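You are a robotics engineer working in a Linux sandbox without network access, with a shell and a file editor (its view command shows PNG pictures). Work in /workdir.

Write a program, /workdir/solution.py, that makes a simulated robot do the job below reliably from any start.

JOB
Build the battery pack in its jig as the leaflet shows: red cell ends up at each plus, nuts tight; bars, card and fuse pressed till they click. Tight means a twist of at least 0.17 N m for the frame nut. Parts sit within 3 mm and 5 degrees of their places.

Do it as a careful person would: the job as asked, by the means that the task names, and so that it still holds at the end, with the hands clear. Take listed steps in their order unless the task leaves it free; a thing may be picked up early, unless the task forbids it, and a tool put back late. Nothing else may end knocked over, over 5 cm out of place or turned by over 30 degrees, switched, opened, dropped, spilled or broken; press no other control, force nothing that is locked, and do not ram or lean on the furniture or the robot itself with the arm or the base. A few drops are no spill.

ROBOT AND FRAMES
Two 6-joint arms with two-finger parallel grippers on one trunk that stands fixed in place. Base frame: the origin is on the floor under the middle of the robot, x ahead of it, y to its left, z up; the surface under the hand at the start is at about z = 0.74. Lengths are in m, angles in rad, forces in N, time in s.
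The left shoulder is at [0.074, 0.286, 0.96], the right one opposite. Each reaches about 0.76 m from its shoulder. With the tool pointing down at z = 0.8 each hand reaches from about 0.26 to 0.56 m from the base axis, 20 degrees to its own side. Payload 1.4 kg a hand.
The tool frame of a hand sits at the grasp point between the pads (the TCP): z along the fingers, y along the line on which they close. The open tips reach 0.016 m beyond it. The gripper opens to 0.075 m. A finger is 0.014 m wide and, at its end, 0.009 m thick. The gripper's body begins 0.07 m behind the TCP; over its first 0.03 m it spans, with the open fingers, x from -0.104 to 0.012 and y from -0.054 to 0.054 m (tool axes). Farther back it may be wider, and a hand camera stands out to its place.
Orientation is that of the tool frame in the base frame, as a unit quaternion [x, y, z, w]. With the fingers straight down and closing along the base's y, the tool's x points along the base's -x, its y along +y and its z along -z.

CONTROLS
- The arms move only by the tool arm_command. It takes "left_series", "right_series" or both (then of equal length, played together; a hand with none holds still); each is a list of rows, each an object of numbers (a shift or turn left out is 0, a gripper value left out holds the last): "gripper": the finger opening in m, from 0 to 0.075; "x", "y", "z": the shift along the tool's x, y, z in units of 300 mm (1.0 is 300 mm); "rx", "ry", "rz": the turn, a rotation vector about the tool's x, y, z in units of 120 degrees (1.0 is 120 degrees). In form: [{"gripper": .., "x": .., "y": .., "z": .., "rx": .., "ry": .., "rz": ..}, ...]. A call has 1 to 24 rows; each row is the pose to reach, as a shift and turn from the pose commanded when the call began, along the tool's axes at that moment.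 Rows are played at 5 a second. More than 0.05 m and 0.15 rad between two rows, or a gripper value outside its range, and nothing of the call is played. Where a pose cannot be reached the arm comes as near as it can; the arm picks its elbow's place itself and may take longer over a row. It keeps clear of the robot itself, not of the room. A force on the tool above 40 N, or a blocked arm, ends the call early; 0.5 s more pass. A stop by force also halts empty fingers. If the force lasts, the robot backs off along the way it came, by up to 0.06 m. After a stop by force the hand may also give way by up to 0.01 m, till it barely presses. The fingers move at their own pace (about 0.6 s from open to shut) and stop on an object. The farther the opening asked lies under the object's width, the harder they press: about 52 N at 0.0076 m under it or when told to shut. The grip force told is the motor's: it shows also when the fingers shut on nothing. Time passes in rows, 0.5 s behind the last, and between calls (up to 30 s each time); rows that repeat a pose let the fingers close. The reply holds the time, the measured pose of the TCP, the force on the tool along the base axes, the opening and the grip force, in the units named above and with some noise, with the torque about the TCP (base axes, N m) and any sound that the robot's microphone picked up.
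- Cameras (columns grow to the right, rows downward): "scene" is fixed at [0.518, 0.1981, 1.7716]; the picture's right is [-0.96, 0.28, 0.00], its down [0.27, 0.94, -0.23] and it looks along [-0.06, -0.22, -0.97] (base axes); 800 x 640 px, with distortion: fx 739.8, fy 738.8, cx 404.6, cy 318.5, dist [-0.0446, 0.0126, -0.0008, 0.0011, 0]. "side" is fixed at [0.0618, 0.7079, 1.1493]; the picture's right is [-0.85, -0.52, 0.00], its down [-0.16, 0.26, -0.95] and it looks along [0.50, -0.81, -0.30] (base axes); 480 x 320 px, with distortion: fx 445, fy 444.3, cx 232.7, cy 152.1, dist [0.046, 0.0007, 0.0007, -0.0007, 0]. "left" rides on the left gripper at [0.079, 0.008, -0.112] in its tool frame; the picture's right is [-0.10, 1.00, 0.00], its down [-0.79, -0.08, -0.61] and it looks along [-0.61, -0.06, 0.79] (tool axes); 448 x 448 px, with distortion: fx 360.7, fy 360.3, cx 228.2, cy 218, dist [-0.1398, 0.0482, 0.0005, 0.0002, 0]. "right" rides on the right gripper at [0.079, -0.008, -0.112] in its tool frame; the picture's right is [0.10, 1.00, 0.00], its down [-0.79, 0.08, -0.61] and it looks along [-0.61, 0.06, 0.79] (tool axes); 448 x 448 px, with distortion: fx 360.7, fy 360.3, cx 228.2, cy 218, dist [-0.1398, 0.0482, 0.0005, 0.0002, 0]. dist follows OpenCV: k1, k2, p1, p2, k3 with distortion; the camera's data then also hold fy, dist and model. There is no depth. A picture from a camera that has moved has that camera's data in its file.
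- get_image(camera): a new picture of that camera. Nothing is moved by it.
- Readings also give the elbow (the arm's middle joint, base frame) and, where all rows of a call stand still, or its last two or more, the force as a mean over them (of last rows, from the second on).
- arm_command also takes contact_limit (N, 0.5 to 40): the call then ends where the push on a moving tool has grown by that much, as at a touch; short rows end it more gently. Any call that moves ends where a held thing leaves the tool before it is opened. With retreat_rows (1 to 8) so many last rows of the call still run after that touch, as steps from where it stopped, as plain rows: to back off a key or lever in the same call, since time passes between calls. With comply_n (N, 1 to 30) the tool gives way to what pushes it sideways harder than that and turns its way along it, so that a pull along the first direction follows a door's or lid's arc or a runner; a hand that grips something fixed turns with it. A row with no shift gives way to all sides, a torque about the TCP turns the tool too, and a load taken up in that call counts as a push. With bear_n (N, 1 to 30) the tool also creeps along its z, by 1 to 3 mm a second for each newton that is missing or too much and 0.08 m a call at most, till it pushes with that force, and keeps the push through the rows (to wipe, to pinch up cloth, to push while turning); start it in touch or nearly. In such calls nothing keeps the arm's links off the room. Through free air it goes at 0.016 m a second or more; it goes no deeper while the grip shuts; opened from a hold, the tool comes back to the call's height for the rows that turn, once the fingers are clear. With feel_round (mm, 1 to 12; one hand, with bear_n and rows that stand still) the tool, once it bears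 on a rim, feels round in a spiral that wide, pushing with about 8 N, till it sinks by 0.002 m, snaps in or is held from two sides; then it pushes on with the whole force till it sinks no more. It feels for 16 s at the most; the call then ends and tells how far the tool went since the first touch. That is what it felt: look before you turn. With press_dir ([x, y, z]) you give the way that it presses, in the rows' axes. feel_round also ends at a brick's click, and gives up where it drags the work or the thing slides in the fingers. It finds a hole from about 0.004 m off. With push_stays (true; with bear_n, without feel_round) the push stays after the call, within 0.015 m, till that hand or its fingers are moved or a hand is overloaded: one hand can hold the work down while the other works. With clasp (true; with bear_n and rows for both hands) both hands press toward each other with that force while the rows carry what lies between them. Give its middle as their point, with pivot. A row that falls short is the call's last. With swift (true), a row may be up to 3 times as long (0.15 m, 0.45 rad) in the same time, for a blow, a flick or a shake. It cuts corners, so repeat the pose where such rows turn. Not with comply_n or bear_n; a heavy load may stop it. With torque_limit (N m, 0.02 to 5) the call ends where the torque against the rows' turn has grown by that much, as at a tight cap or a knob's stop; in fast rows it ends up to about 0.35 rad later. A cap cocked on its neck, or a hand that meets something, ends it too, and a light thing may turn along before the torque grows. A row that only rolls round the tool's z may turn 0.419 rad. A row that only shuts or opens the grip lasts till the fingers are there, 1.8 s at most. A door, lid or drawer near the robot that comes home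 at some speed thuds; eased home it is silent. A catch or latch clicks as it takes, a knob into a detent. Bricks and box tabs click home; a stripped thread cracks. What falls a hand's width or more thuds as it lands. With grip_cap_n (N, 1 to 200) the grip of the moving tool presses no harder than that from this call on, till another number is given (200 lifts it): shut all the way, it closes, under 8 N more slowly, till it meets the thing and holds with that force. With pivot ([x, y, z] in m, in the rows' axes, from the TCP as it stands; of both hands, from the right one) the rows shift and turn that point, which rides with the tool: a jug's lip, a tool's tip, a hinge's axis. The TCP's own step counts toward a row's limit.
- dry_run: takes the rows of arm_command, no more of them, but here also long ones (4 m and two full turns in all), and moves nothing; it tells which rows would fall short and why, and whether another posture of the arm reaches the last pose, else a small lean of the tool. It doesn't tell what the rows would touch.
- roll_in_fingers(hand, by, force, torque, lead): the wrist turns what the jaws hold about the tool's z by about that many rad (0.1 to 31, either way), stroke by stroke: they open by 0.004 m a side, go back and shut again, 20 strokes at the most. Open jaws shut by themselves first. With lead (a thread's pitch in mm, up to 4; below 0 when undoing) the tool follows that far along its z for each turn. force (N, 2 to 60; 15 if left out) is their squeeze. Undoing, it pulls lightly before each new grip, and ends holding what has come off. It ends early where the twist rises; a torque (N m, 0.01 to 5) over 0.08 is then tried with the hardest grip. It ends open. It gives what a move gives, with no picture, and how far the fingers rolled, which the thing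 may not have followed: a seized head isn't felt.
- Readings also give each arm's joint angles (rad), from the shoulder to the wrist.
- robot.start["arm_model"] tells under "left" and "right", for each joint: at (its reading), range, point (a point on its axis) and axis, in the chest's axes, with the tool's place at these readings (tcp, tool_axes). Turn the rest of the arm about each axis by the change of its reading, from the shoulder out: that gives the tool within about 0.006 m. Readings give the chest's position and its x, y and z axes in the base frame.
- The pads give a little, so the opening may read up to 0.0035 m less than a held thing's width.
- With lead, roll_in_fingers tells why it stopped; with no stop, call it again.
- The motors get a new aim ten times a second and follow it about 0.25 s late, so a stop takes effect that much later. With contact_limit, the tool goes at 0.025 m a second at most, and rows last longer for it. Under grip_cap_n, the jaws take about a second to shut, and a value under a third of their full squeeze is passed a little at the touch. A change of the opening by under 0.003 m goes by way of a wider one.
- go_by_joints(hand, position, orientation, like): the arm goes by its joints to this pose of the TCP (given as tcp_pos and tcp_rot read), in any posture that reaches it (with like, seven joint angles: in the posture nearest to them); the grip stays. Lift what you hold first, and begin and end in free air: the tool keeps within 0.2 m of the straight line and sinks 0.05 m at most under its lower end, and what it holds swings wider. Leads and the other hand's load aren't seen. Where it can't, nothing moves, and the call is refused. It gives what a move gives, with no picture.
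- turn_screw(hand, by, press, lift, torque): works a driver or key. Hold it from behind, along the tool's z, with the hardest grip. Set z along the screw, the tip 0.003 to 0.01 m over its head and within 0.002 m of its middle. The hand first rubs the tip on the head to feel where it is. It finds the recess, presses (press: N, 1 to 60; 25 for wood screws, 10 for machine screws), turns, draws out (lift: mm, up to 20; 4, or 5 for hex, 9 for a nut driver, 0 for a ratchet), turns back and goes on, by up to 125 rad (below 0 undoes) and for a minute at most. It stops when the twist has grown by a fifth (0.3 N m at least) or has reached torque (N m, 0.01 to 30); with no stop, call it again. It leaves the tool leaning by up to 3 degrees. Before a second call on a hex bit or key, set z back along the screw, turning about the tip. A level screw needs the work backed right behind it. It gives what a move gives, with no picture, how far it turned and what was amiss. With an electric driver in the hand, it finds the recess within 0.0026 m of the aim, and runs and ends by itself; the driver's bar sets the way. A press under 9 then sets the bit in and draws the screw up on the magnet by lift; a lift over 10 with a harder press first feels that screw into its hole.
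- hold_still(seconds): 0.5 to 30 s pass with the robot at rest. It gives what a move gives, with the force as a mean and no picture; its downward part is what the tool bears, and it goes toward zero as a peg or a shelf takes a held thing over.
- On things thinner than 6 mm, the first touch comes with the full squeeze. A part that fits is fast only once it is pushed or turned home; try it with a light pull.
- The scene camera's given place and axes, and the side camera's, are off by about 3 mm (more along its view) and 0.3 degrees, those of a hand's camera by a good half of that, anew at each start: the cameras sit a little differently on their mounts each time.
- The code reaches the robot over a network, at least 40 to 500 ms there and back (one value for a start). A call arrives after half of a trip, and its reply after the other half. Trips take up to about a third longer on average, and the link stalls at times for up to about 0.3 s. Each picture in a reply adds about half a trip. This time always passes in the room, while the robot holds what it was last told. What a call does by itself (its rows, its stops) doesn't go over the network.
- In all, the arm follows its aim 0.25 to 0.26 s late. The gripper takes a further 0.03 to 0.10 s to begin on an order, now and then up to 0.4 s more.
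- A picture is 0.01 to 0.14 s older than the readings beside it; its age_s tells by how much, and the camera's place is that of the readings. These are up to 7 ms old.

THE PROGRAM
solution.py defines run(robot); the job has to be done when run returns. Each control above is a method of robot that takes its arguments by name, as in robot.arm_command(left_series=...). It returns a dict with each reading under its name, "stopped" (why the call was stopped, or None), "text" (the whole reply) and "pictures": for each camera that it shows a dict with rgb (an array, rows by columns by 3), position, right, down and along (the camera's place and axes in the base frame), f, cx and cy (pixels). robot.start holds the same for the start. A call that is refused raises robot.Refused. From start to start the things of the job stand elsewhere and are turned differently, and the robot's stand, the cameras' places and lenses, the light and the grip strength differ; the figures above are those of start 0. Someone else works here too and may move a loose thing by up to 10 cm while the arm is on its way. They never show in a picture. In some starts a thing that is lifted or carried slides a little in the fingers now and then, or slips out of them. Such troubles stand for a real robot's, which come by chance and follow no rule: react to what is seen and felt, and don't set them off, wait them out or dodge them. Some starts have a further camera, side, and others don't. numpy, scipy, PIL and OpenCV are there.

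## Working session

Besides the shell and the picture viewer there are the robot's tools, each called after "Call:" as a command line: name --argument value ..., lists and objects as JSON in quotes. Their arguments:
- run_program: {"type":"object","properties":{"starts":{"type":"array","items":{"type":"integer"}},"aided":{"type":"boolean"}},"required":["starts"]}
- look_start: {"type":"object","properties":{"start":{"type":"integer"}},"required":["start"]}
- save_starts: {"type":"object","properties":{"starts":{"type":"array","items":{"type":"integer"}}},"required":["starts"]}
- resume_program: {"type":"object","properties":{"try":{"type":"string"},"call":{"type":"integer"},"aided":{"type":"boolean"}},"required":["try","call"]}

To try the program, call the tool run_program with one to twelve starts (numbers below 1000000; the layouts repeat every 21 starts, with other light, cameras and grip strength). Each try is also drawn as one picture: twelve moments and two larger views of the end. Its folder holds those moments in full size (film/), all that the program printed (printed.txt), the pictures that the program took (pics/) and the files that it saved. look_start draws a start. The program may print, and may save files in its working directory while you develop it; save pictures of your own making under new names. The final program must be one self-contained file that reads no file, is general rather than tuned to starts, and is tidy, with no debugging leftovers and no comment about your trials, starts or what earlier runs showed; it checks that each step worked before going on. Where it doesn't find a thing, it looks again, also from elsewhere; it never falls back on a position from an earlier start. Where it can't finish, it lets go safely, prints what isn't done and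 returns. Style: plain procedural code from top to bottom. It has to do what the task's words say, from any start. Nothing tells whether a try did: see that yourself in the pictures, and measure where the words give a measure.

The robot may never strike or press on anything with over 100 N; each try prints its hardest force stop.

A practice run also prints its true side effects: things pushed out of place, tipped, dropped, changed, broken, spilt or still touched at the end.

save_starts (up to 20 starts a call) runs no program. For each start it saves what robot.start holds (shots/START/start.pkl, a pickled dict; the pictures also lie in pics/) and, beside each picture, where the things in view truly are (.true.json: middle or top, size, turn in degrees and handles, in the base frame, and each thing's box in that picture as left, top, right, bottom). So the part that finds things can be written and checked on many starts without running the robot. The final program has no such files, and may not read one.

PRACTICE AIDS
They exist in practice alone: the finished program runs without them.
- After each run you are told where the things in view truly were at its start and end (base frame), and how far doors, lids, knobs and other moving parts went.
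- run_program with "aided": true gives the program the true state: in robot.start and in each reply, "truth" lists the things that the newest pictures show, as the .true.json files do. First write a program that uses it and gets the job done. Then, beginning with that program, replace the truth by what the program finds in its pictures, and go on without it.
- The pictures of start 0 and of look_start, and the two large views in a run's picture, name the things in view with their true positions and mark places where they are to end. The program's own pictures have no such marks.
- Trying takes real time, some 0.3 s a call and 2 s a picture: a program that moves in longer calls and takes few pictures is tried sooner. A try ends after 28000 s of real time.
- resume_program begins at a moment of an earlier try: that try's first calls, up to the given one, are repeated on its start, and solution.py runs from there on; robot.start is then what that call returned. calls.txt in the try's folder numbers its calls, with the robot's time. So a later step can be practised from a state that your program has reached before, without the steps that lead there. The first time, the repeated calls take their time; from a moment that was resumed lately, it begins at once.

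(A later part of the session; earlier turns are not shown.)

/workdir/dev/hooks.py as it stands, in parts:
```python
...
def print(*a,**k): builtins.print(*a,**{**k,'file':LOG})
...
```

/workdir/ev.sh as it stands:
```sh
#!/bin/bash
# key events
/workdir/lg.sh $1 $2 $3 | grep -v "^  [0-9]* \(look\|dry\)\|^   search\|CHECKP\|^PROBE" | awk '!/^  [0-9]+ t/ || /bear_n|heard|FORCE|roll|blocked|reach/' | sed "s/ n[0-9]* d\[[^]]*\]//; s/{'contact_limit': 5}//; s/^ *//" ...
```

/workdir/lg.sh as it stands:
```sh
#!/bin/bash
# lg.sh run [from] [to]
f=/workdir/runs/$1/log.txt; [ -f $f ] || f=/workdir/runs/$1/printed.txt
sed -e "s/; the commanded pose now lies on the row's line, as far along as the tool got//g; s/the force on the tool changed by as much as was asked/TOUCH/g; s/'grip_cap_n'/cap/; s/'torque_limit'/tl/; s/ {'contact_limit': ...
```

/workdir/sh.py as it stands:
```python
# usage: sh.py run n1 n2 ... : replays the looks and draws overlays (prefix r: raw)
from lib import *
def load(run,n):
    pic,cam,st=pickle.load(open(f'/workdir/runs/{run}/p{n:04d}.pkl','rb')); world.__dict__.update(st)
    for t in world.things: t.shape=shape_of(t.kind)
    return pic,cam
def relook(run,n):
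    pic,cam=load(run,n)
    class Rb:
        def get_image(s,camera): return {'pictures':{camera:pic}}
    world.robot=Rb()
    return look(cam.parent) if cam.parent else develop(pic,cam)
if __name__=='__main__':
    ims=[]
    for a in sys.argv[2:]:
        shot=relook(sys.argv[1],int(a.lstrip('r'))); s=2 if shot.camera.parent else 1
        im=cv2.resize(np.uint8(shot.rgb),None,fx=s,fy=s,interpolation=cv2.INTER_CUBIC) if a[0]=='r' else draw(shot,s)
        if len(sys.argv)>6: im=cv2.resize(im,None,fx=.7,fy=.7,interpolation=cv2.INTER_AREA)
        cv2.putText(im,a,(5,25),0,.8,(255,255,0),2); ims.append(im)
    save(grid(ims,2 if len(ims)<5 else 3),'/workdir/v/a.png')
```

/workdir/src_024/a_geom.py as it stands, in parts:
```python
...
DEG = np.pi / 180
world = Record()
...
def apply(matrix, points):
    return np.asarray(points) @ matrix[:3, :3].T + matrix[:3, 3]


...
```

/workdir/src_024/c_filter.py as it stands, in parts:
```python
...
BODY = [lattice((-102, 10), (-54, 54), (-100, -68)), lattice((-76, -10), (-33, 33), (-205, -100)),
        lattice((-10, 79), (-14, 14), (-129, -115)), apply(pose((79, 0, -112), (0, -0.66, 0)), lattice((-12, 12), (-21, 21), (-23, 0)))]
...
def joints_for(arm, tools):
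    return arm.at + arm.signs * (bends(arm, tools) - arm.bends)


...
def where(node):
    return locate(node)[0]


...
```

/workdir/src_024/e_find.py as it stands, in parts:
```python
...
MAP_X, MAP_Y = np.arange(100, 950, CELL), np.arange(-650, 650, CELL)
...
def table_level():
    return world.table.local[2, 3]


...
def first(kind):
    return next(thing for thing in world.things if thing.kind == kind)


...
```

```bash
cd /workdir; ./ev.sh 024_start109 | awk '/PICK card/{p=1} p' | sed -n '150,400p' | grep -v "out of reach" | cut -c1-130 | awk '!/^lower/' | head -120
```

```text
AIM [-0.7 0]
in? False card out 13.6 [2.9 -0.2 13.6][0 0.1 0]
AIM [-2.0 0]
in? False card out 13.8 [9.1 -0.4 13.6][0 -2.6 0]
AIM [0.6 0]
in? False card out 13.6 [4.6 -1.2 13.5][0 -1.2 -0.3]
AIM [-0.7 1.2]
in? False card out 13.8 [13.2 2.2 13.5][0 -3.4 0.4]
AIM [-0.7 -1.2]
in? False card out 13.4 [2.5 -1.6 13.4][-0.1 0.3 0.1]
AIM [-3.3 0]
in? False card out 11.5 [-3.0 -0.3 11.4][-0.1 -0.3 -0.5]
AIM [1.9 0]
in? False card out 13.3 [3.8 0.1 13.2][-0.2 -0.2 -0.1]
AIM [-2.0 1.2]
in? False card out 12.9 [-2.4 0.9 12.8][-0.3 0.1 0]
AIM [0.6 -1.2]
in? False card out 13.3 [2.7 -1.5 13.3][0.1 0 -0.2]
AIM [-2.0 -1.2]
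in? False card out 12.6 [-2.1 -1.3 12.5][0.1 -0.5 -0.2]
AIM [0.6 1.2]
in? False card out 13.6 [10.3 1.4 13.3][-0.1 -2.6 0.1]
AIM [-4.7 0]
in? False card out 12.4 [-2.1 -0.4 12.2][-0.2 -0.6 -0.2]
AIM [3.3 0]
in? False card out 13.6 [6.5 -0.3 13.5][-0.1 -0.6 0]
AIM [-0.7 0]
in? False card out 13.7 [9.8 0.7 13.4][-0.2 -2.7 0]
the card does not go into its place
LOSE card [509.5 -290.9 758.7]
PICK card right at[384.2 -284.3 744.2] cost 12.9 legs 1 pitch -20/70 pad[-7.0 0 30.0]
AIM [-0.7 0]
in? False card out 81.8 [-0.1 -2.1 81.3][-0.9 0.1 -0.4]
AIM [-2.0 0]
in? False card out 13.0 [2.0 -2.6 12.7][-0.6 -0.4 -0.8]
AIM [0.6 0]
SLID card 1.4
in? True card out 2.4 [1.9 -0.3 2.2][0.3 0.2 -0.2]
1150 t1751 r got[0.4 -1.3 0.8] F[-4.7 -1.5 2.8] gap58.7   the right wrist leant on something, up to 25 N heard: pop 
bear_down card [1.9 -0.3 2.2] -> [2.6 -1.2 3.5][0.7 -2.3 -1.0]
in? True card out 7.7 [2.1 0 5.1][4.7 -2.0 -0.7]
in? False card out 7.7 [2.1 0 5.1][4.7 -2.0 -0.7]
THUMB card left z [-0. -0. -1.] x [ 0.94  0.34 -0.  ]
1166 t1782 l got[0.8 2.3 -6.5] F[-6.8 0.5 27.0] gap0.0 {'bear_n': 25}  heard: snap 
in? False card out 7.6 [2.3 0.2 5.1][4.7 -1.6 -1.9]
the card is not fast in its place
CLEAR HANDS
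in? True card out 7.6 [2.3 0.2 5.1][4.7 -1.6 -1.9]
in? False card out 7.6 [2.3 0.2 5.1][4.7 -1.6 -1.9]
THUMB card left z [-0. -0. -1.] x [ 0.94  0.34 -0.  ]
1183 t1805 l got[0.5 2.2 -4.1] F[-7.0 0.9 26.4] gap0.0 {'bear_n': 25}  
in? False card out 5.9 [1.9 2.9 3.9][3.7 -0.4 -2.2]
the card is not fast in its place
CLEAR HANDS
in? True card out 5.9 [1.9 2.9 3.9][3.7 -0.4 -2.2]
in? False card out 5.9 [1.9 2.9 3.9][3.7 -0.4 -2.2]
THUMB card left z [-0.16 -0.06 -0.98] x [ 0.93  0.34 -0.17]
1195 t1823 l got[-0.7 1.2 -5.5] F[-3.8 1.4 26.6] gap0.0 {'bear_n': 25}  
in? False card out 5.9 [1.9 2.9 3.9][3.7 -0.4 -2.2]
the card is not fast in its place
CLEAR HANDS
in? True card out 5.9 [1.9 2.9 3.9][3.7 -0.4 -2.2]
in? False card out 5.9 [1.9 2.9 3.9][3.7 -0.4 -2.2]
THUMB card left z [-0.16 -0.06 -0.98] x [ 0.93  0.34 -0.17]
1209 t1843 l got[-0.5 1.1 -4.4] F[-4.6 2.4 26.1] gap0.0 {'bear_n': 25}  
in? False card out 5.9 [1.8 2.9 4.0][3.7 -0.4 -2.2]
the card is not fast in its place
CLEAR HANDS
in? True card out 5.9 [1.8 2.9 4.0][3.7 -0.4 -2.2]
PICK card left at[354.3 -40.8 761.1] cost 6.5 legs 1 pitch 50/50 pad[-7.0 0 30.0]
the card is stuck in the pack
CLEAR HANDS
in? True card out 2.0 [4.2 -0.2 1.7][-0.1 -6.6 -0.4]
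SEAT card 773 real 3171
PICK fuse right at[615.0 -269.4 744.6] cost 21.0 legs 2 pitch 35/35 pad[-7.4 0 22.0]
PUT fuse [312.3 166.7 744.6]
PICK fuse left at[312.3 166.3 744.6] cost 20.3 legs 2 pitch 0/0 pad[-5.2 0 22.0]
PUT fuse [394.8 224.0 744.6]
PICK fuse left at[395.4 225.1 744.6] cost 18.6 legs 2 pitch 0/0 pad[-5.2 0 22.0]
PUT fuse [320.0 244.7 744.6]
PICK fuse left at[320.0 244.4 744.6] cost 9.7 legs 1 pitch -25/65 pad[-7.4 0 26.0]
AIM [-0.7 0]
SLID fuse 1.4
in? False fuse out 11.3 [2.7 -0.7 11.1][-0.3 -0.9 0.1]
AIM [-2.0 0]
in? True fuse out 6.1 [-1.8 -0.2 6.1][0.2 -0.1 0.2]
bear_down fuse [-1.8 -0.2 6.1] -> [-1.0 0 0.1][-0.1 -4.9 1.2]
in? True fuse out 0.9 [-0.5 -0.3 0.6][-0.3 -4.3 1.6]
SEAT fuse 154 real 3360
hold 38, plus 40, plus 30, plus 34, plus 32, minu 34, minu 32, minu 36, minu 30, fram 79, nut 230, nut 266, blue 39, yell 37, red 
```

```bash
cd /workdir; ./lg.sh 024_start109 598 630 | cut -c1-220; ls runs/024_start109/p06[0-3]*.pkl | tr '\n' ' '
```

```text
  598 t1129 r n2 d[-0.4 -0.5 -0.6] got[-0.9 -1.2 -1.1] F[1.8 0.4 1.0] gap58.5   
  599 t1130 r n13 d[-0.1 0.3 -15.7] got[0.0 0.5 -0.3] F[-1.4 -0.6 0.6] gap58.5 TOUCH  TOUCH
      lower card [-1.3 -0.7 14.9] -> [-1.3 -0.2 14.5][-0.1 0 0.1]
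  600 t1131 r n12 d[-0.1 0.2 -14.6] got[-0.4 -0.4 -1.3] F[0.4 1.6 -1.0] gap58.5 TOUCH  TOUCH
      lower card [-1.3 -0.2 14.5] -> [-1.4 -0.5 13.3][-0.2 -0.4 0.3]
  601 look r hand [0.8 0.2 0.7 0.2 0 -0.1] card 0.62/0.78[-0.3 0 -0.1 0 0.6 -0.1]
      in? False card out 12.3 [-1.9 -0.5 12.0][-0.4 0.3 0]
  602 t1133 r n2 d[0.0 -0.2 8.6] got[0.0 -1.1 7.8] F[-0.2 -0.1 -2.1] gap58.5   
    AIM [-2.0 0]
  603 look r hand [0.5 0.1 0.3 0.1 0.1 0] holder 0.69/0.51[0.4 -0.2 0.1 0 0 0] card 0.73/0.82[0 0 0 -0.1 0.2 0]
  604 look r hand [-0.2 0.1 0 0 0 0] card 0.73/0.82[-0.1 0 0 0 0.1 0]
  605 t1136 r n2 d[-0.1 0.7 -4.0] got[-0.3 0.7 -1.8] F[0.1 -0.2 0.9] gap58.5   
  606 t1137 r n2 d[0.6 0.1 -2.2] got[0.3 -0.7 -2.8] F[-0.1 -0.6 1.2] gap58.5   
  607 t1138 r n2 d[0 0.5 0.5] got[-0.3 1.1 0.5] F[1.1 0.7 0.9] gap58.5   
  608 t1139 r n13 d[-0.1 0.3 -15.7] got[0.5 0.1 -2.2] F[-1.6 -1.0 1.1] gap58.5 TOUCH  TOUCH
      lower card [-2.2 0.5 15.4] -> [-1.7 0.5 13.3][-0.4 -0.2 0.1]
  609 t1140 r n11 d[-0.1 0.2 -13.5] got[0.0 -0.3 -1.7] F[-0.8 -0.2 -1.8] gap58.5 TOUCH  TOUCH
      lower card [-1.7 0.5 13.3] -> [-1.8 0 11.7][-0.7 -0.1 0.1]
  610 look r hand [0.3 0.3 0.4 0.1 0 0] card 0.67/0.77[-0.1 0 0 0 0.4 -0.1]
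      in? False card out 11.6 [-1.9 0.1 11.2][-0.8 0.3 -0.1]
  611 t1142 r n2 d[0.1 -0.2 9.3] got[0.7 -0.6 9.9] F[-0.6 1.3 -2.6] gap58.5   
    AIM [0.6 0]
  612 look r hand [0.4 0.4 0.6 0.1 0.1 0] card 0.76/0.82[-0.1 0 0 0 0.1 0]
  613 t1144 r n2 d[2.2 -0.3 -2.4] got[1.5 0 -0.5] F[-0.9 -1.0 0.7] gap58.5   
  614 look r hand [-0.4 0.6 0.3 0.1 -0.1 0] card 0.75/0.82[0 0 0 0 0.2 0]
  615 t1146 r n2 d[0 -1.5 -4.4] got[-1.3 -2.5 -5.0] F[0.0 2.1 -0.4] gap58.5   
  616 t1147 r n2 d[1.4 1.0 0.6] got[2.5 -0.2 0.8] F[-1.3 -1.0 -0.3] gap58.5   
  617 t1148 r n2 d[-0.9 1.2 -0.3] got[-0.8 2.1 0.2] F[-0.4 -1.0 0.2] gap58.5   
  618 t1149 r n2 d[-0.3 -1.0 -0.4] got[0.1 -0.8 -0.1] F[0.3 1.2 0.9] gap58.5   
  619 t1150 r n13 d[-0.2 0.3 -15.7] got[1.5 0.4 -1.0] F[-0.1 0.7 0.2] gap58.5 TOUCH  TOUCH
      lower card [1.0 0.4 15.5] -> [2.8 1.1 14.5][0.4 -0.6 0.2]
  620 t1152 r n12 d[-0.2 0.2 -14.7] got[0.3 1.0 0] F[0.9 1.3 1.2] gap58.5 TOUCH  TOUCH
      lower card [2.8 1.1 14.5] -> [3.3 2.1 14.5][0.4 -0.8 0.2]
  621 look r hand [-0.2 -0.9 1.1 0.3 0 0.1] card 0.55/0.76[-0.1 0 0 0 0.3 0]
      in? False card out 14.1 [4.2 1.0 13.9][0.3 -0.5 -0.2]
  622 t1154 r n2 d[0.0 -0.1 6.7] got[-0.7 -1.6 6.2] F[0.9 0.7 -1.8] gap58.5   
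    AIM [-0.7 1.2]
  623 look r hand [0.8 0.2 0.3 0 0.1 0] card 0.75/0.82[0 0 0 0 0.1 0]
  624 t1156 r n2 d[-3.3 1.1 -1.4] got[-2.7 1.2 -0.4] F[1.2 0.4 -0.2] gap58.5   
  625 look r hand [-0.2 -0.7 0.6 0.2 0.1 0.1] card 0.76/0.82[0.0 0 0 0 0 0]
  626 t1158 r n2 d[-1.1 1.3 -3.3] got[-1.2 0.5 -2.2] F[-0.7 -1.5 1.6] gap58.5   
  627 t1158 r n2 d[-0.5 0.6 -1.2] got[-2.4 0.9 -1.7] F[-1.0 1.0 -0.1] gap58.5   
  628 t1160 r n2 d[2.0 -0.4 0.5] got[1.2 0.2 0.4] F[0.1 -0.2 2.0] gap58.5   
  629 t1160 r n2 d[0.8 -0.6 0] got[1.7 -0.9 -0.4] F[-0.4 0.7 1.0] gap58.5   
  630 t1162 r n2 d[-0.8 0.1 0.4] got[-1.3 0.1 -0.2] F[0.8 2.0 -1.2] gap58.5   
runs/024_start109/p0601.pkl runs/024_start109/p0603.pkl runs/024_start109/p0604.pkl runs/024_start109/p0610.pkl runs/024_start109/p0612.pkl runs/024_start109/p0614.pkl runs/024_start109/p0621.pkl runs/024_start109/p0623.pkl runs/024_start109/p0625.pkl runs/024_start109/p0633.pkl runs/024_start109/p0635.pkl runs/024_start109/p0637.pkl 
```

```bash
cd /workdir; ls runs/024_start109 | grep -v "^p[0-9]"; ./lg.sh 024_start109 1118 1170 | cut -c1-240
```

```text
calls.txt
film
film.png
log.txt
pics
printed.txt
solution.py
  1118 look r hand [0.4 0.6 0 0 0.1 0] card 0.65/0.50[-0.1 0 0.1 0 0 0]
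      in? False card out 81.8 [-0.1 -2.1 81.3][-0.9 0.1 -0.4]
  1119 t1702 r n6 d[-0.8 0.7 -62.0] got[-0.1 -0.6 0.2] F[-0.7 0.2 1.2] gap58.7   right hand out of reach, approached as far as the arm can: row 1 (row 1: the arm would meet the robot's body; short by 0.012 m and 0 rad) 
    AIM [-2.0 0]
  1120 look r hand [0.2 0.6 0.2 0 0 0.1] card 0.64/0.50[-0.1 0 0 0 0 0]
  1121 t1704 r n8 d[-3.1 2.8 -64.3] got[-0.2 -0.5 0.2] F[0.1 0.6 1.4] gap58.7   right hand out of reach, approached as far as the arm can: row 1 (row 1: the arm would meet the robot's body; short by 0.01 m and 0 rad) 
  1122 t1705 r n8 d[-3.0 3.3 -64.5] got[0.0 -0.1 0] F[0.3 0.2 0.8] gap58.7   right hand out of reach, approached as far as the arm can: row 1 (row 1: the arm would meet the robot's body; short by 0.009 m and 0 rad) 
  1123 t1706 r n8 d[-3.0 3.4 -64.5] got[-0.1 0 0] F[-0.2 -0.4 0.5] gap58.7   right hand out of reach, approached as far as the arm can: row 1 (row 1: the arm would meet the robot's body; short by 0.009 m and 0 rad) 
  1124 t1706 r n8 d[-2.8 3.4 -64.5] got[0.7 0.3 -1.0] F[-0.3 -0.7 1.6] gap58.7   right hand out of reach, approached as far as the arm can: row 1 (row 1: the arm would meet the robot's body; short by 0.008 m and 0 rad) 
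  1125 look r hand [0.1 0.7 0.1 0 0.1 -0.1] card 0.51/0.51[0 0 -0.1 -0.1 0 0]
  1126 t1708 r n8 d[-3.5 2.4 -65.7] got[-0.3 -0.4 0.2] F[-0.9 -0.4 1.5] gap58.7   right hand out of reach, approached as far as the arm can: row 1 (row 1: the arm would meet the robot's body; short by 0.01 m and 0 rad) 
  1127 t1709 r n8 d[-3.2 2.8 -65.9] got[0.0 0 -0.1] F[-0.8 -0.9 0.9] gap58.7   right hand out of reach, approached as far as the arm can: row 1 (row 1: the arm would meet the robot's body; short by 0.009 m and 0 rad) 
  1128 t1710 r n8 d[-3.2 2.8 -65.8] got[0.0 -0.1 0] F[0.0 0 0.8] gap58.7   right hand out of reach, approached as far as the arm can: row 1 (row 1: the arm would meet the robot's body; short by 0.009 m and 0 rad) 
  1129 t1711 r n8 d[-3.2 2.9 -65.8] got[0.0 0 0] F[0.4 0.1 0.7] gap58.7   right hand out of reach, approached as far as the arm can: row 1 (row 1: the arm would meet the robot's body; short by 0.01 m and 0 rad) 
  1130 t1712 r n8 d[-3.2 2.9 -65.8] got[0.0 0 0] F[-0.5 -0.1 0.6] gap58.7   right hand out of reach, approached as far as the arm can: row 1 (row 1: the arm would meet the robot's body; short by 0.01 m and 0 rad) 
  1131 t1713 r n13 d[-0.2 0.2 -15.9] got[0.0 0 -0.1] F[-0.7 -1.6 0.7] gap58.7  right hand out of reach, approached as far as the arm can: row 4 (row 4: the arm would meet the robot's body; short by 0.003 m and 0 rad) 
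      lower card [-0.1 -2.1 80.2] -> [-0.1 -2.1 80.1][-0.9 -0.1 -0.3]
  1132 t1718 r n24 d[-0.4 0.3 -31.1] got[-0.3 0.7 -24.4] F[-1.5 -0.4 0.9] gap58.7  right hand out of reach, approached as far as the arm can: row 22 (row 22: the arm would meet the robot's body; short by 0.003 m and 0 rad) 
  1133 t1724 r n24 d[-0.4 0.3 -31.1] got[0.6 -0.4 -32.6] F[0.0 -1.2 1.4] gap58.7  
  1134 t1726 r n15 d[-0.2 0.1 -19.5] got[-0.1 0.4 -10.3] F[-1.3 1.1 -0.5] gap58.7 TOUCH  TOUCH
      lower card [-0.1 -2.1 80.1] -> [1.5 -2.3 13.9][-0.9 -0.5 -0.6]
  1135 look r hand [1.0 0.5 0.7 0.1 0.1 0.4] card 0.59/0.77[0.0 0 0.2 0.1 -0.1 -0.1]
      in? False card out 13.0 [2.0 -2.6 12.7][-0.6 -0.4 -0.8]
  1136 t1728 r n2 d[0.1 -0.1 7.9] got[0.4 0.5 7.7] F[0.0 0.4 -2.9] gap58.7   
    AIM [0.6 0]
  1137 look r hand [0.4 -0.3 0 0.1 0 -0.2] card 0.55/0.84[0.0 0 0 0 0 0]
  1138 t1730 r n2 d[-1.3 1.5 -1.6] got[-1.9 0.1 -1.4] F[1.0 -0.3 -0.3] gap58.7   
  1139 t1731 r n2 d[0.7 1.6 -0.4] got[1.0 2.0 -0.3] F[-1.1 -1.0 1.1] gap58.7   
  1140 look r hand [0.1 0 0.2 0.1 0 0.1] card 0.54/0.83[0.1 0 0.1 0 -0.1 0]
  1141 t1733 r n2 d[-0.2 -0.3 -2.5] got[0.1 0.7 -2.1] F[-0.8 -0.3 -1.7] gap58.7   
  1142 t1734 r n2 d[-0.5 -1.3 -0.4] got[-1.2 -1.9 -0.8] F[-0.3 -0.8 1.2] gap58.7   
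  1143 t1735 r n2 d[0.9 0.7 0.4] got[0.6 2.1 1.1] F[0.2 -1.1 -1.0] gap58.7   
  1144 t1736 r n2 d[0.2 -1.5 -0.6] got[0.2 -1.6 -0.6] F[-1.5 -0.2 1.1] gap58.7   
  1145 t1739 r n13 d[-0.2 0.1 -15.8] got[-0.3 0.3 -14.4] F[-0.8 0.2 3.1] gap58.7  
      lower card [0.5 0.1 15.3] -> [0.5 0.4 1.1][0.3 0 0.1]
      SLID card 1.4
  1146 look r hand [0.1 -0.4 0.8 0.3 0.1 0] card 0.71/0.76[0.8 0 1.3 0.1 0.1 0]
      in? True card out 2.4 [1.9 -0.3 2.2][0.3 0.2 -0.2]
  1147 t1748 r n10 d[0 0 0] got[-1.4 0 -2.8] F[-5.8 0.2 6.9] gap58.7 {'bear_n': 20, 'feel_round': 3}  right hand out of reach, approached as far as the arm can: row 5, 6, 7, 8, 9, 10 (row 5: the arm would meet the robot's body; short by 0 m
  1148 t1749 r n3 d[3.6 0 8.5] got[0.0 -0.4 1.2] F[-2.7 -1.7 6.2] gap58.7   the right wrist leant on something, up to 26 N 
  1149 t1750 r n2 d[4.0 -3.1 7.6] got[0.3 -0.3 1.0] F[-4.0 -3.3 6.9] gap58.7   the right wrist leant on something, up to 25 N 
  1150 t1751 r n2 d[2.6 -7.6 4.4] got[0.4 -1.3 0.8] F[-4.7 -1.5 2.8] gap58.7   the right wrist leant on something, up to 25 N heard: pop 
      bear_down card [1.9 -0.3 2.2] -> [2.6 -1.2 3.5][0.7 -2.3 -1.0]
  1151 t1752 r n2 d[-1.9 1.1 -1.6] got[-0.3 0.3 0.9] F[-1.9 1.3 0.1] gap58.7   the right wrist leant on something, up to 13 N 
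  1152 t1753 r n3 d[0 0 0] got[2.5 -3.5 5.2] F[0.4 0.7 2.1] gap65.4   the right wrist leant on something, up to 11 N 
  1153 t1754 r n3 d[0.3 -0.3 25.5] got[1.4 -2.6 25.2] F[1.3 1.1 -2.5] gap65.2   
  1154 look r hand [-0.1 -0.4 1.0 0.3 0 -0.1] card 0.61/0.88[-0.4 0.7 0.8 4.1 0.6 -0.1]
      in? True card out 7.7 [2.1 0 5.1][4.7 -2.0 -0.7]
      in? False card out 7.7 [2.1 0 5.1][4.7 -2.0 -0.7]
THUMB card left z [-0. -0. -1.] x [ 0.94  0.34 -0.  ]
  1155 t1761 r n20 d[-134.3 -509.5 145.7] got[-137.5 -510.0 150.2] F[0.0 -1.3 -0.1] gap65.2   
  1156 t1766 l n24 d[192.4 -420.8 -84.9] got[193.3 -421.1 -83.4] F[-0.3 0 0.1] gap0.0   
  1157 t1768 l n7 d[-50.6 -99.6 -37.3] got[-51.1 -97.3 -35.9] F[0.9 0.5 1.1] gap0.0   
  1158 look l hand [0.2 0.4 0.1 0.2 -0.2 0.1] red bar 0.71/0.96[0.5 0.4 0 0 0.1 0.1]
  1159 t1771 l n4 d[-1.0 -1.7 -24.1] got[-2.1 -0.9 -25.5] F[-1.1 1.6 0.5] gap0.0   
  1160 look l hand [1.4 0.6 -0.1 0.1 0 0] 
  1161 t1772 l n3 d[-0.6 -0.9 -15.8] got[-1.8 -0.2 -15.6] F[-0.5 0.3 1.5] gap0.0   
  1162 t1774 l n2 d[1.3 -0.3 -0.2] got[0.6 0.4 -1.1] F[-1.4 2.2 -0.2] gap0.0   
  1163 t1775 l n2 d[0.7 -0.7 0.9] got[1.9 -2.4 0.6] F[-1.6 2.3 -0.4] gap0.0   
  1164 t1776 l n2 d[-1.2 1.7 0.3] got[-2.1 3.5 -2.5] F[1.8 -3.1 -0.2] gap0.0   
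  1165 t1778 l n7 d[0 -0.1 -8.0] got[0.2 -2.1 -4.7] F[0.0 0.7 1.2] gap0.0  
  1166 t1782 l n19 d[0.0 0 0] got[0.8 2.3 -6.5] F[-6.8 0.5 27.0] gap0.0 {'bear_n': 25}  heard: snap 
  1167 t1783 l n3 d[-2.1 1.4 14.2] got[0.0 -0.9 3.4] F[-3.1 2.0 7.0] gap0.0   
  1168 t1784 l n2 d[-4.9 6.5 3.0] got[-0.8 1.1 0.7] F[2.3 -3.0 3.2] gap0.0   
  1169 t1786 l n3 d[9.5 -11.1 4.1] got[2.1 -5.2 2.2] F[-1.4 2.5 0.6] gap0.0   
  1170 t1787 l n3 d[0.0 0.3 25.1] got[0.2 0.9 22.3] F[0.1 0.1 -1.9] gap0.0   
```

```bash
cd /workdir; cat runs/024_start109/printed.txt | head -20; W=900 ./lg.sh 024_start109 1147 1147; python sh.py 024_start109 1146 1154 1158 1160
```

```text
hold 38, plus 40, plus 30, plus 34, plus 32, minu 34, minu 32, minu 36, minu 30, fram 79, nut 230, nut 266, blue 39, yell 37, red  70, card 773, fuse 154 real 3367
  1147 t1748 r n10 d[0 0 0] got[-1.4 0 -2.8] F[-5.8 0.2 6.9] gap58.7 {'bear_n': 20, 'feel_round': 3}  right hand out of reach, approached as far as the arm can: row 5, 6, 7, 8, 9, 10 (row 5: the arm would meet the robot's body; short by 0 m and 0 rad)  [-0.0007, 0.0004, -0.0012] the right wrist leant on something, up to 17 N heard: snap 
```

View /workdir/runs/024_start109/film.png

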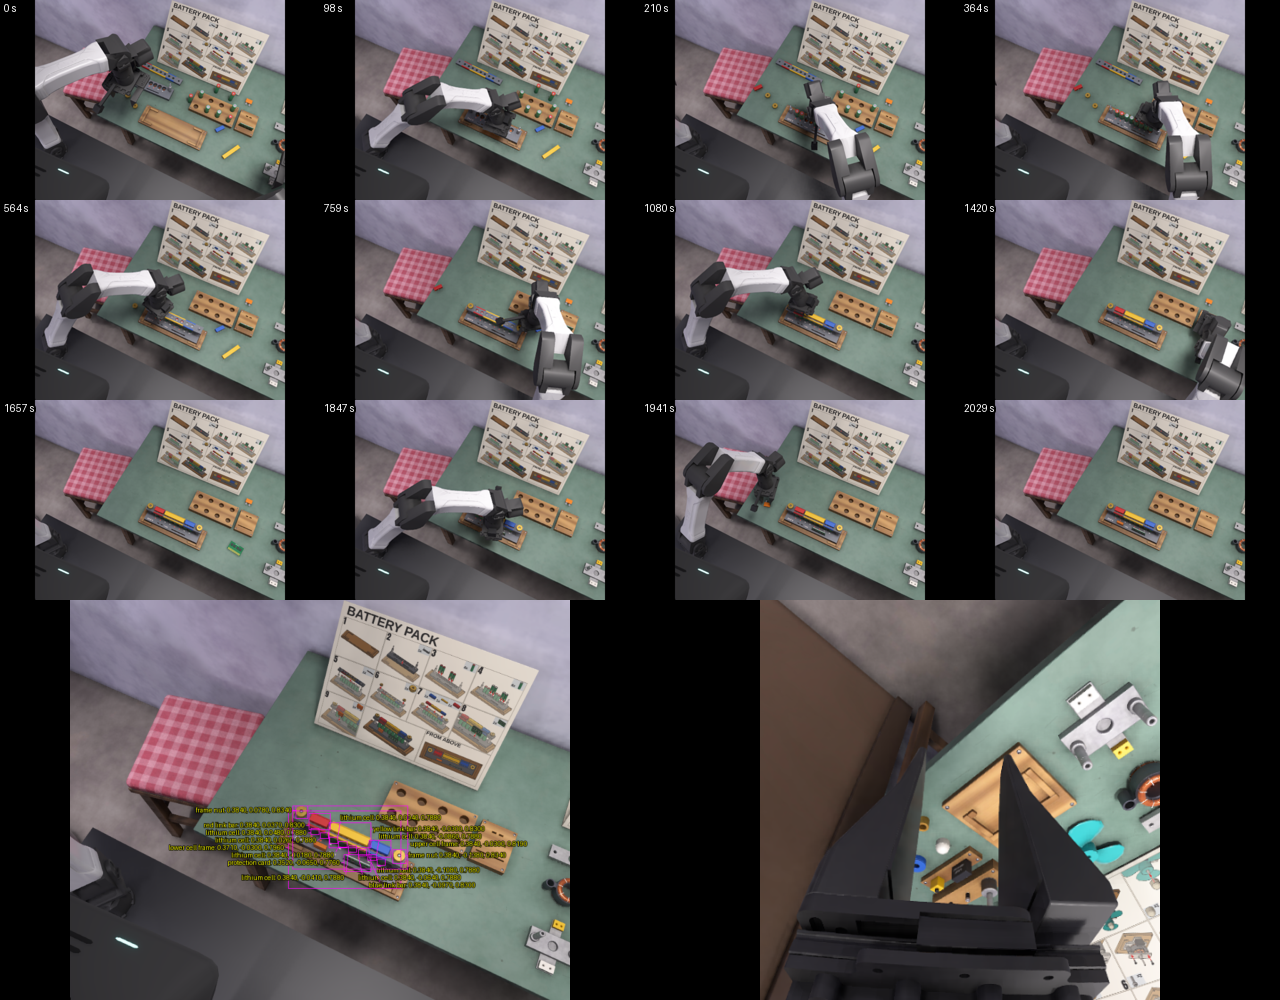

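```bash
cd /workdir; cat > q3.py <<'E'
from sh import *
def br(T):
    P=apply(T,np.vstack(BODY)); v=P[:,0]+3*np.maximum(0,P[:,2]-872); k=v.argmin(); return round(v[k]),np.vstack(BODY)[k].round(),P[k].round()
for run,ns in (('024_start109',(1120,1125,1135,1146,684,656)),):
    for n in ns:
        while not os.path.exists(f'runs/{run}/p{n:04d}.pkl'): n+=1
        pic,cam=load(run,n); a=cam.parent
        print(n,a.name,'read',a.read[:3,3],'true',where(a)[:3,3],br(a.read),br(where(a)),'wrist',apply(a.read,a.wrist),a.wrist,joints_for(a,a.read), 'edge',MAP_X[world.top.any(1).argmax()])
print(a.links,a.limits)
E
OMP_NUM_THREADS=1 python q3.py; cat dev/guard.py; cat g3.py
```

```text
1120 right read [319.15 -50.62 888.23] true [338.23 -46.02 872.37] (162, array([  84.,   21., -138.]), array([162., -27., 856.])) (180, array([  84.,  -21., -138.]), array([180., -66., 841.])) wrist [175.99 -62.16 982.83] [ -43.99   -0.04 -166.26] [ 1.12  0.1   2.61 -0.52  2.55  0.65] edge 274
1125 right read [319.92 -50.52 887.25] true [338.93 -45.7  871.35] (163, array([  84.,   21., -138.]), array([163., -27., 855.])) (181, array([  84.,  -21., -138.]), array([181., -66., 840.])) wrist [176.67 -62.02 981.71] [ -43.99   -0.04 -166.26] [ 1.12  0.11  2.61 -0.53  2.55  0.65] edge 274
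1135 right read [319.63 -50.17 819.29] true [339.35 -45.36 804.37] (163, array([  84.,   21., -138.]), array([163., -25., 786.])) (180, array([ -10.,  -33., -205.]), array([149., -77., 882.])) wrist [175.57 -60.79 912.62] [ -43.99   -0.04 -166.26] [ 1.12  0.45  2.65 -0.92  2.57  0.65] edge 274
1146 right read [318.76 -47.56 807.17] true [338.8  -42.86 791.75] (146, array([ -10.,  -33., -205.]), array([129., -93., 878.])) (150, array([ -10.,  -33., -205.]), array([150., -79., 871.])) wrist [175.83 -62.42 901.66] [ -43.99   -0.04 -166.26] [ 1.12  0.51  2.65 -0.99  2.54  0.66] edge 274
684 right read [324.02 -43.4  825.3 ] true [340.09 -43.24 809.72] (164, array([  84.,   21., -138.]), array([164., -28., 844.])) (180, array([ 103.,   21., -123.]), array([180., -24., 809.])) wrist [218.83 -61.86 960.1 ] [ -43.99   -0.04 -166.26] [ 0.98  0.25  2.48 -0.29  2.23  0.77] edge 274
658 right read [323.24 -44.88 820.21] true [339.18 -44.83 804.97] (163, array([ 103.,   21., -123.]), array([163., -27., 817.])) (179, array([ 103.,   21., -123.]), array([179., -26., 806.])) wrist [219.72 -62.08 956.47] [ -43.99   -0.04 -166.26] [ 0.98  0.26  2.48 -0.29  2.22  0.77] edge 274
(np.float64(19.972981750354663), np.float64(264.0398076048382), np.float64(252.24307720926657), np.float64(73.98007939466898)) [[-2.58 -1.54  0.03 -1.54  0.03 -2.06]
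 [ 3.02  2.06  3.05  1.54  3.11  2.06]]
import re
def ask(arm,tool):
    pre=pose((0,0,120))@tool
    js=np.linspace(joints_for(arm,arm.read),joints_for(arm,pre),8)[1:]
    rows=[chain(arm,j)[0] for j in js]+[pose((0,0,60))@tool,tool]
    t=world.robot.dry_run(**{arm.name+'_series':rows_for(arm.read,rows)})['text']
    return t
def run(robot):
    world.__dict__.update(robot=robot, state=np.zeros(STATES), spread=np.zeros((STATES, STATES)), used=0, nodes=[],clicks=0)
    world.arms = [add_arm("left", 1, robot.start), add_arm("right", -1, robot.start)]
    for arm in world.arms:
        sweep(arm, np.linspace(joints_for(arm, arm.read), joints_for(arm, park_pose(arm)), 40), 60)
    import pickle; out=[]
    for arm,yaw,pitches in ((world.arms[0],180,(-50,-45,-40,-35,-30,-25,-20,-10)),):
      for y in (-163,-78):
        for p in pitches:
            res=[]
            for x in range(280,345,5):
                tool=pointing_down((x,y,783),yaw*DEG,p*DEG)@pose((0,0,-9))
                t=ask(arm,tool); out.append((arm.name,tool,t))
                m=re.search(r'row 9: ([^;]*); short by ([\d.]+) m and ([\d.]+)',t)
                res.append('ok' if 'every row' in t else f'{m[1][-12:]} {m[2]}/{m[3]}' if m else t[:200])
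                if res[-1]=='ok': break
    pickle.dump(out,open('guard.pkl','wb'))
from lib import *
import re
d={}
for name,tool,t in pickle.load(open(sys.argv[1]+'/guard.pkl','rb')):
    p=apply(tool,PADS); pit=round(np.arctan2(-tool[2,0],-tool[2,2])/DEG); yaw=round(np.arctan2(tool[0,1],tool[1,1])/-DEG)
    m=re.search(r'short: row ([\d, ]*) \(row \d: ([^;]*); short by ([\d.]+) m and ([\d.]+)(.*)',t)
    d.setdefault((name,yaw,round(p[1]),pit),[]).append(f'{p[0]:.0f}:'+('ok' if not m else f'r{m[1][0]} {m[2][-6:]} {float(m[3])*1000:.0f}/{m[4]}'+('*' if 'another' in m[5] else '')))
for k,v in d.items(): print(k,v)
```

```bash
cd /workdir; cat > q4.py <<'E'
from lib import *
for k in range(20):
    world.__dict__.update(pickle.load(open(f'v/w{k}.pkl','rb')))
    o=[]
    for kind in ('jig','cell rack','card rack','card','fuse'):
        M=where(first(kind)); o.append(f"{kind} {M[0,3]:.0f},{M[1,3]:.0f} "+(f"y{np.arctan2(M[1,0],M[0,0])/DEG:.0f}" if M[2,2]>.8 else 'lying'))
    print(k,' | '.join(o),'edge',MAP_X[world.top.any(1).argmax()],'lvl %.0f'%table_level())
E
OMP_NUM_THREADS=1 python q4.py; ./ev.sh 024_start112 | awk '/SEAT blue/{p=1} p' | grep -v "^lower\|^AIM" | head -70
```

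```text
0 jig 420,-64 y-0 | cell rack 575,-194 y-0 | card rack 574,-347 y-0 | card 549,-347 y0 | fuse 461,-236 lying edge 324 lvl 736
1 jig 366,25 y0 | cell rack 522,-105 y0 | card rack 522,-258 y0 | card 497,-258 y0 | fuse 607,-228 lying edge 272 lvl 738
2 jig 384,65 y0 | cell rack 540,-65 y0 | card rack 539,-218 y0 | card 515,-218 y0 | fuse 462,-229 lying edge 278 lvl 737
3 jig 374,-49 y0 | cell rack 529,-179 y-0 | card rack 529,-332 y0 | card 503,-332 y0 | fuse 749,-265 lying edge 276 lvl 743
4 jig 367,-15 y0 | cell rack 521,-145 y-0 | card rack 521,-298 y0 | card 496,-298 y0 | fuse 610,-277 lying edge 272 lvl 738
5 jig 384,-83 y0 | cell rack 540,-213 y-0 | card rack 539,-366 y0 | card 514,-366 y0 | fuse 368,-302 lying edge 276 lvl 739
6 jig 365,-108 y-0 | cell rack 519,-238 y-0 | card rack 519,-392 y-0 | card 494,-392 y0 | fuse 419,-311 lying edge 270 lvl 741
7 jig 358,-38 y0 | cell rack 514,-167 y0 | card rack 515,-321 y0 | card 489,-321 y1 | fuse 408,-136 lying edge 274 lvl 737
8 jig 320,-134 y0 | cell rack 476,-264 y0 | card rack 477,-417 y0 | card 450,-418 y0 | fuse 387,-282 lying edge 222 lvl 739
9 jig 375,52 y-0 | cell rack 530,-78 y-0 | card rack 530,-232 y-0 | card 504,-231 y-0 | fuse 382,-182 lying edge 282 lvl 734
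10 jig 367,-26 y0 | cell rack 524,-154 y0 | card rack 525,-308 y1 | card 499,-308 y1 | fuse 419,-275 lying edge 274 lvl 738
11 jig 366,-45 y-0 | cell rack 521,-176 y-0 | card rack 520,-329 y-0 | card 495,-329 y-0 | fuse 404,-374 lying edge 270 lvl 736
12 jig 433,-129 y-0 | cell rack 587,-260 y-0 | card rack 586,-413 y-0 | card 561,-413 y-0 | fuse 480,-489 lying edge 322 lvl 740
13 jig 374,-117 y-0 | cell rack 529,-247 y-0 | card rack 529,-400 y-0 | card 0,0 y0 | fuse 491,-480 lying edge 278 lvl 737
14 jig 321,-120 y1 | cell rack 477,-249 y0 | card rack 479,-402 y0 | card 453,-402 y0 | fuse 561,-246 lying edge 224 lvl 737
15 jig 421,24 y1 | cell rack 578,-104 y1 | card rack 580,-257 y1 | card 555,-258 y1 | fuse 469,-276 lying edge 324 lvl 741
16 jig 372,74 y-1 | cell rack 527,-58 y-0 | card rack 525,-212 y-1 | card 500,-211 y-0 | fuse 468,40 lying edge 276 lvl 742
17 jig 364,35 y0 | cell rack 520,-95 y0 | card rack 520,-247 y0 | card 495,-247 y1 | fuse 345,-218 lying edge 272 lvl 741
18 jig 415,-47 y0 | cell rack 570,-177 y0 | card rack 570,-330 y0 | card 544,-330 y0 | fuse 537,-410 lying edge 322 lvl 733
19 jig 373,-79 y0 | cell rack 529,-209 y0 | card rack 529,-362 y0 | card 503,-362 y0 | fuse 359,-279 lying edge 272 lvl 742
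SEAT blue 44 real 2223
the yellow bar cannot be reached
CLEAR HANDS
the yellow bar cannot be reached
CLEAR HANDS
the yellow bar cannot be reached
CLEAR HANDS
the yellow bar cannot be reached
CLEAR HANDS
the yellow bar cannot be reached
CLEAR HANDS
the yellow bar cannot be reached
CLEAR HANDS
the yellow bar cannot be reached
CLEAR HANDS
the yellow bar cannot be reached
CLEAR HANDS
the yellow bar cannot be reached
CLEAR HANDS
the yellow bar cannot be reached
CLEAR HANDS
the yellow bar cannot be reached
CLEAR HANDS
the yellow bar cannot be reached
CLEAR HANDS
the yellow bar cannot be reached
CLEAR HANDS
the yellow bar cannot be reached
CLEAR HANDS
the yellow bar cannot be reached
CLEAR HANDS
the yellow bar cannot be reached
CLEAR HANDS
the yellow bar cannot be reached
CLEAR HANDS
the yellow bar cannot be reached
CLEAR HANDS
SEAT yell FAILED 0 real 2353
PICK red bar left at[399.2 206.4 738.7] cost 0.3 legs 1 pitch 15/15 pad[0 0 15.0]
724 t1436 l got[-0.1 -0.3 -4.4] F[0.4 0.4 0.2] gap14.4 TOUCH heard: snap TOUCH
in? True red bar out 2.2 [0.0 1.3 2.2][-0.1 -0.3 0.2]
in? True red bar out 2.4 [0.3 2.3 2.4][0.2 0.1 0.6]
SEAT red  110 real 2410
PICK card right at[499.7 -314.4 742.8] cost 5.4 legs 1 pitch 44/45 pad[-7.0 0 30.0]
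752 t1484 r got[0.3 0.5 -14.6] F[-1.0 -1.4 4.2] gap58.6 TOUCH heard: snap TOUCH
in? True card out 0.8 [-1.4 0 0.4][-0.7 0.4 0.4]
in? True card out 0 [0.3 -0.4 0][0.0 1.2 0.1]
SEAT card 50 real 2473
DRAG fuse right [420.0 -128.8 742.7] shift [0.0 -108.0 0] z [ 0.  0. -1.] x [-1. -0. -0.]
765 t1510 r got[-0.7 -65.6 0.4] F[0.4 0.6 0.7] gap0.0 {'bear_n': 6} FORCE 40 N  FORCE 40 N
PICK fuse right at[418.1 -190.3 742.5] cost 20.6 legs 2 pitch 0/0 pad[-5.2 0 22.0]
LOSE fuse [418.0 -190.3 742.5]
the fingers missed the fuse
CLEAR HANDS
PICK fuse right at[426.1 -224.1 742.5] cost 18.8 legs 2 pitch 25/25 pad[-7.4 0 22.0]
PUT fuse [312.4 -226.7 742.5]
PICK fuse right at[311.6 -225.0 742.5] cost 9.0 legs 1 pitch -25/65 pad[-7.4 0 22.0]
SLID fuse 1.4
in? False fuse out 11.0 [-1.4 -0.6 10.9][0.2 -0.8 -0.2]
in? False fuse out 10.9 [-1.4 1.2 10.9][0.2 -0.8 -0.3]
in? True fuse out 8.4 [1.6 -0.1 8.3][0.1 -0.4 0.1]
850 t1641 r got[0.3 -0.7 -11.2] F[-1.3 0.1 3.3] gap27.6 {'bear_n': 20, 'feel_round': 3} SANK right hand out of reach, approached as far as the arm can
bear_down fuse [1.6 -0.1 8.3] -> [3.8 -1.6 -0.8][0.2 -5.5 -1.5]
in? True fuse out 0.4 [3.3 -0.4 0.1][-0.1 -5.6 -1.4]
SEAT fuse 154 real 2728
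hold 67, plus 53, plus 94, plus 43, plus 39, minu 43, minu 87, minu 41, minu 53, fram 51, nut 366, nut 279, blue 44, yell FAILED 0, red  110, card 50,
```

```bash
cd /workdir; ./lg.sh 024_start109 | awk '/PICK frame/{p=1} p' | head -24 | cut -c1-200; ./lg.sh 024_start112 758 790 | cut -c1-200
```

```text
PICK frame right at[592.8 168.6 741.2] cost 8.7 legs 1 pitch 45/45 pad[0 -100.0 11.5]
  231 t380 r n10 d[200.7 147.8 -35.2] got[204.7 154.6 -21.0] F[-5.8 -1.1 4.1] gap44.7  
  232 look r hand [1.8 0.4 2.0 -0.2 0.2 0.2] frame!! 0.10/0.23 red bar!! 0.08/0.02 nut!! 0.08/0.03
LOSE frame [592.8 168.6 741.2]
the frame is not where it was
CLEAR HANDS
  233 t383 r n4 d[-0.2 -0.5 40.3] got[-31.0 -16.8 -18.4] F[-2.2 -1.2 -3.4] gap44.7  FORCE 40 N  FORCE 40 N
  235 t389 r n24 d[-368.8 -605.3 173.3] got[-367.3 -604.1 167.5] F[1.1 -2.5 0.5] gap44.7   
   search frame 1.25 True [((1.5), '[510.0 174.0 741.2]', (1.0)), ((1.24), '[500.0 194.0 741.2]', (1.0))]
PICK frame left at[509.4 174.1 741.2] cost 1.9 legs 1 pitch 35/35 pad[0 0 11.5]
  238 t423 l n18 d[296.1 -327.3 -185.3] got[294.8 -326.2 -185.3] F[2.4 -0.1 -0.2] gap44.6   
  239 look l hand [0.7 -0.3 -0.8 0 0.1 -0.1] frame 0.95/0.91[-0.6 1.6 0 0 0 -0.1] minus cell 0.92/0.88[-0.3 0.9 0 0 0 0]
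  240 t425 l n4 d[0.9 -0.8 -20.1] got[0.5 -0.8 -19.4] F[-2.0 0.5 0.5] gap44.6   
  241 look l hand [-0.7 0.2 0.2 0 0 0.1] 
  242 t427 l n4 d[-0.2 0.7 -20.8] got[-0.4 0.3 -19.9] F[0.6 -0.1 0.4] gap44.6   
  243 t428 l n3 d[0.0 0 0] got[0.1 -0.5 0.3] F[-1.7 -0.5 0.1] gap28.9   
  244 t430 l n4 d[-0.4 0.1 40.0] got[-1.9 -0.6 35.5] F[-0.7 0.6 -1.3] gap28.9   
  245 t434 l n12 d[-124.0 -174.5 85.1] got[-124.1 -173.6 84.6] F[3.6 -1.7 0.1] gap28.9   
    AIM [0.0 0]
  246 look l hand [0.1 0.2 0.6 0.3 0 -0.1] frame 0.91/0.92[-0.1 0.7 0.2 0.1 0.3 0.2]
  247 t436 l n3 d[0 -1.5 -14.1] got[-0.6 -0.6 -10.5] F[-0.1 -0.5 0.9] gap28.9   
  248 t437 l n2 d[0.6 -0.8 -3.7] got[0.6 -0.3 -4.1] F[0.4 0 0.4] gap28.9   
  249 look l hand [-0.1 1.4 -0.3 0 -0.2 0] frame 0.91/0.92[0 0 0 0 0.1 0]
  250 t439 l n2 d[-1.4 -0.6 -2.4] got[-1.5 -0.7 -3.3] F[-1.9 1.2 -1.0] gap28.9   
  759 t1498 r n12 d[99.5 -60.7 -6.8] got[100.9 -63.3 -4.2] F[-2.0 -0.5 0.4] gap0.0  
  760 look r hand [-0.2 -0.6 -0.3 -0.1 0 0] fuse 0.87/0.84[0 -0.6 0.4 0.1 0 0]
  761 t1501 r n4 d[-2.2 2.1 -24.3] got[-2.9 2.3 -23.8] F[-0.4 -0.9 1.3] gap0.0  
  762 look r hand [-0.8 -0.9 0.3 0 -0.2 0] 
  763 t1503 r n3 d[-0.1 0.5 -17.0] got[-0.2 1.2 -16.1] F[-0.6 -0.1 2.1] gap0.0  
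  764 t1505 r n7 d[0 0 -8.0] got[-0.7 -0.5 -3.4] F[-1.7 -0.1 0.6] gap0.0 TOUCH TOUCH
  765 t1510 r n24 d[1.2 -107.0 -0.1] got[-0.7 -65.6 0.4] F[0.4 0.6 0.7] gap0.0 {'bear_n': 6} FORCE 40 N  FORCE 40 N
  766 t1511 r n3 d[0 0.1 25.0] got[0.3 -0.4 22.5] F[0.6 0.3 -1.8] gap0.0   
  767 look r hand [-0.2 1.1 0.3 0.1 -0.1 -0.1] fuse 0.98/0.90[0.0 4.2 0.6 3.0 0 0]
   search fuse 1.05 True [((1.52), '[416.9 -190.2 742.5]', (0.0)), ((1.09), '[459.1 -183.8 742.5]', (0.0))]
  769 dry every row is in reach
PICK fuse right at[418.1 -190.3 742.5] cost 20.6 legs 2 pitch 0/0 pad[-5.2 0 22.0]
  770 t1517 r n3 d[1.3 2.0 11.0] got[0.4 1.3 10.6] F[0.8 -0.4 -0.3] gap35.0   
  771 look r hand [-0.8 -1.2 0.1 -0.1 -0.1 0.3] 
  772 t1520 r n3 d[-0.3 2.1 -19.7] got[-0.5 1.6 -16.0] F[-2.4 -0.9 -0.1] gap35.0   
  773 look r hand [-0.2 -0.3 -0.3 0 -0.1 0.1] 
  774 t1522 r n4 d[0.0 0.5 -24.0] got[0.1 -0.2 -18.6] F[0.4 1.3 13.0] gap34.7   
  775 t1523 r n2 d[0.2 0.5 -5.4] got[0.1 -1.8 -1.2] F[-0.2 1.0 21.9] gap34.7   
  776 t1525 r n2 d[0.0 2.3 -4.2] got[-0.4 1.3 -0.3] F[-2.6 1.1 25.7] gap34.7   
  777 t1526 r n2 d[0.5 0.9 -3.9] got[-2.2 -0.8 -1.5] F[-0.6 0.9 29.2] gap35.0   
  778 t1527 r n3 d[0.0 0 0] got[3.7 -13.6 -0.2] F[-1.5 -7.3 28.6] gap0.0   
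  779 t1529 r n3 d[0 0 0] got[-3.0 13.1 -0.2] F[-2.7 1.0 28.6] gap34.9   
LOSE fuse [418.0 -190.3 742.5]
the fingers missed the fuse
CLEAR HANDS
  780 t1531 r n4 d[0.0 0.1 40.0] got[3.0 3.0 21.1] F[0.2 -0.3 -2.1] gap34.9   
  782 t1535 r n14 d[-232.9 -328.8 203.8] got[-231.4 -332.6 202.0] F[2.2 -1.9 1.3] gap34.9   
   search fuse 1.25 True [((1.38), '[426.9 -224.2 742.5]', (0.0)), ((1.02), '[469.1 -217.8 742.5]', (0.0))]
  785 dry every row is in reach
PICK fuse right at[426.1 -224.1 742.5] cost 18.8 legs 2 pitch 25/25 pad[-7.4 0 22.0]
  786 t1546 r n13 d[235.8 296.5 -188.1] got[233.3 302.1 -187.3] F[-0.4 -0.2 1.0] gap43.1   
  787 look r hand [0.8 0.3 -0.1 0 0.1 -0.1] fuse 0.91/0.76[0 0.3 1.5 0.4 0 0]
  788 t1548 r n4 d[4.8 -5.3 -20.6] got[4.0 -5.6 -20.7] F[-2.1 -0.3 0.4] gap43.1   
  789 look r hand [0.1 1.1 -0.5 -0.1 0 -0.1] 
  790 t1550 r n4 d[1.2 -0.9 -20.4] got[2.8 -2.3 -19.4] F[-0.6 -0.5 1.9] gap43.1   
```

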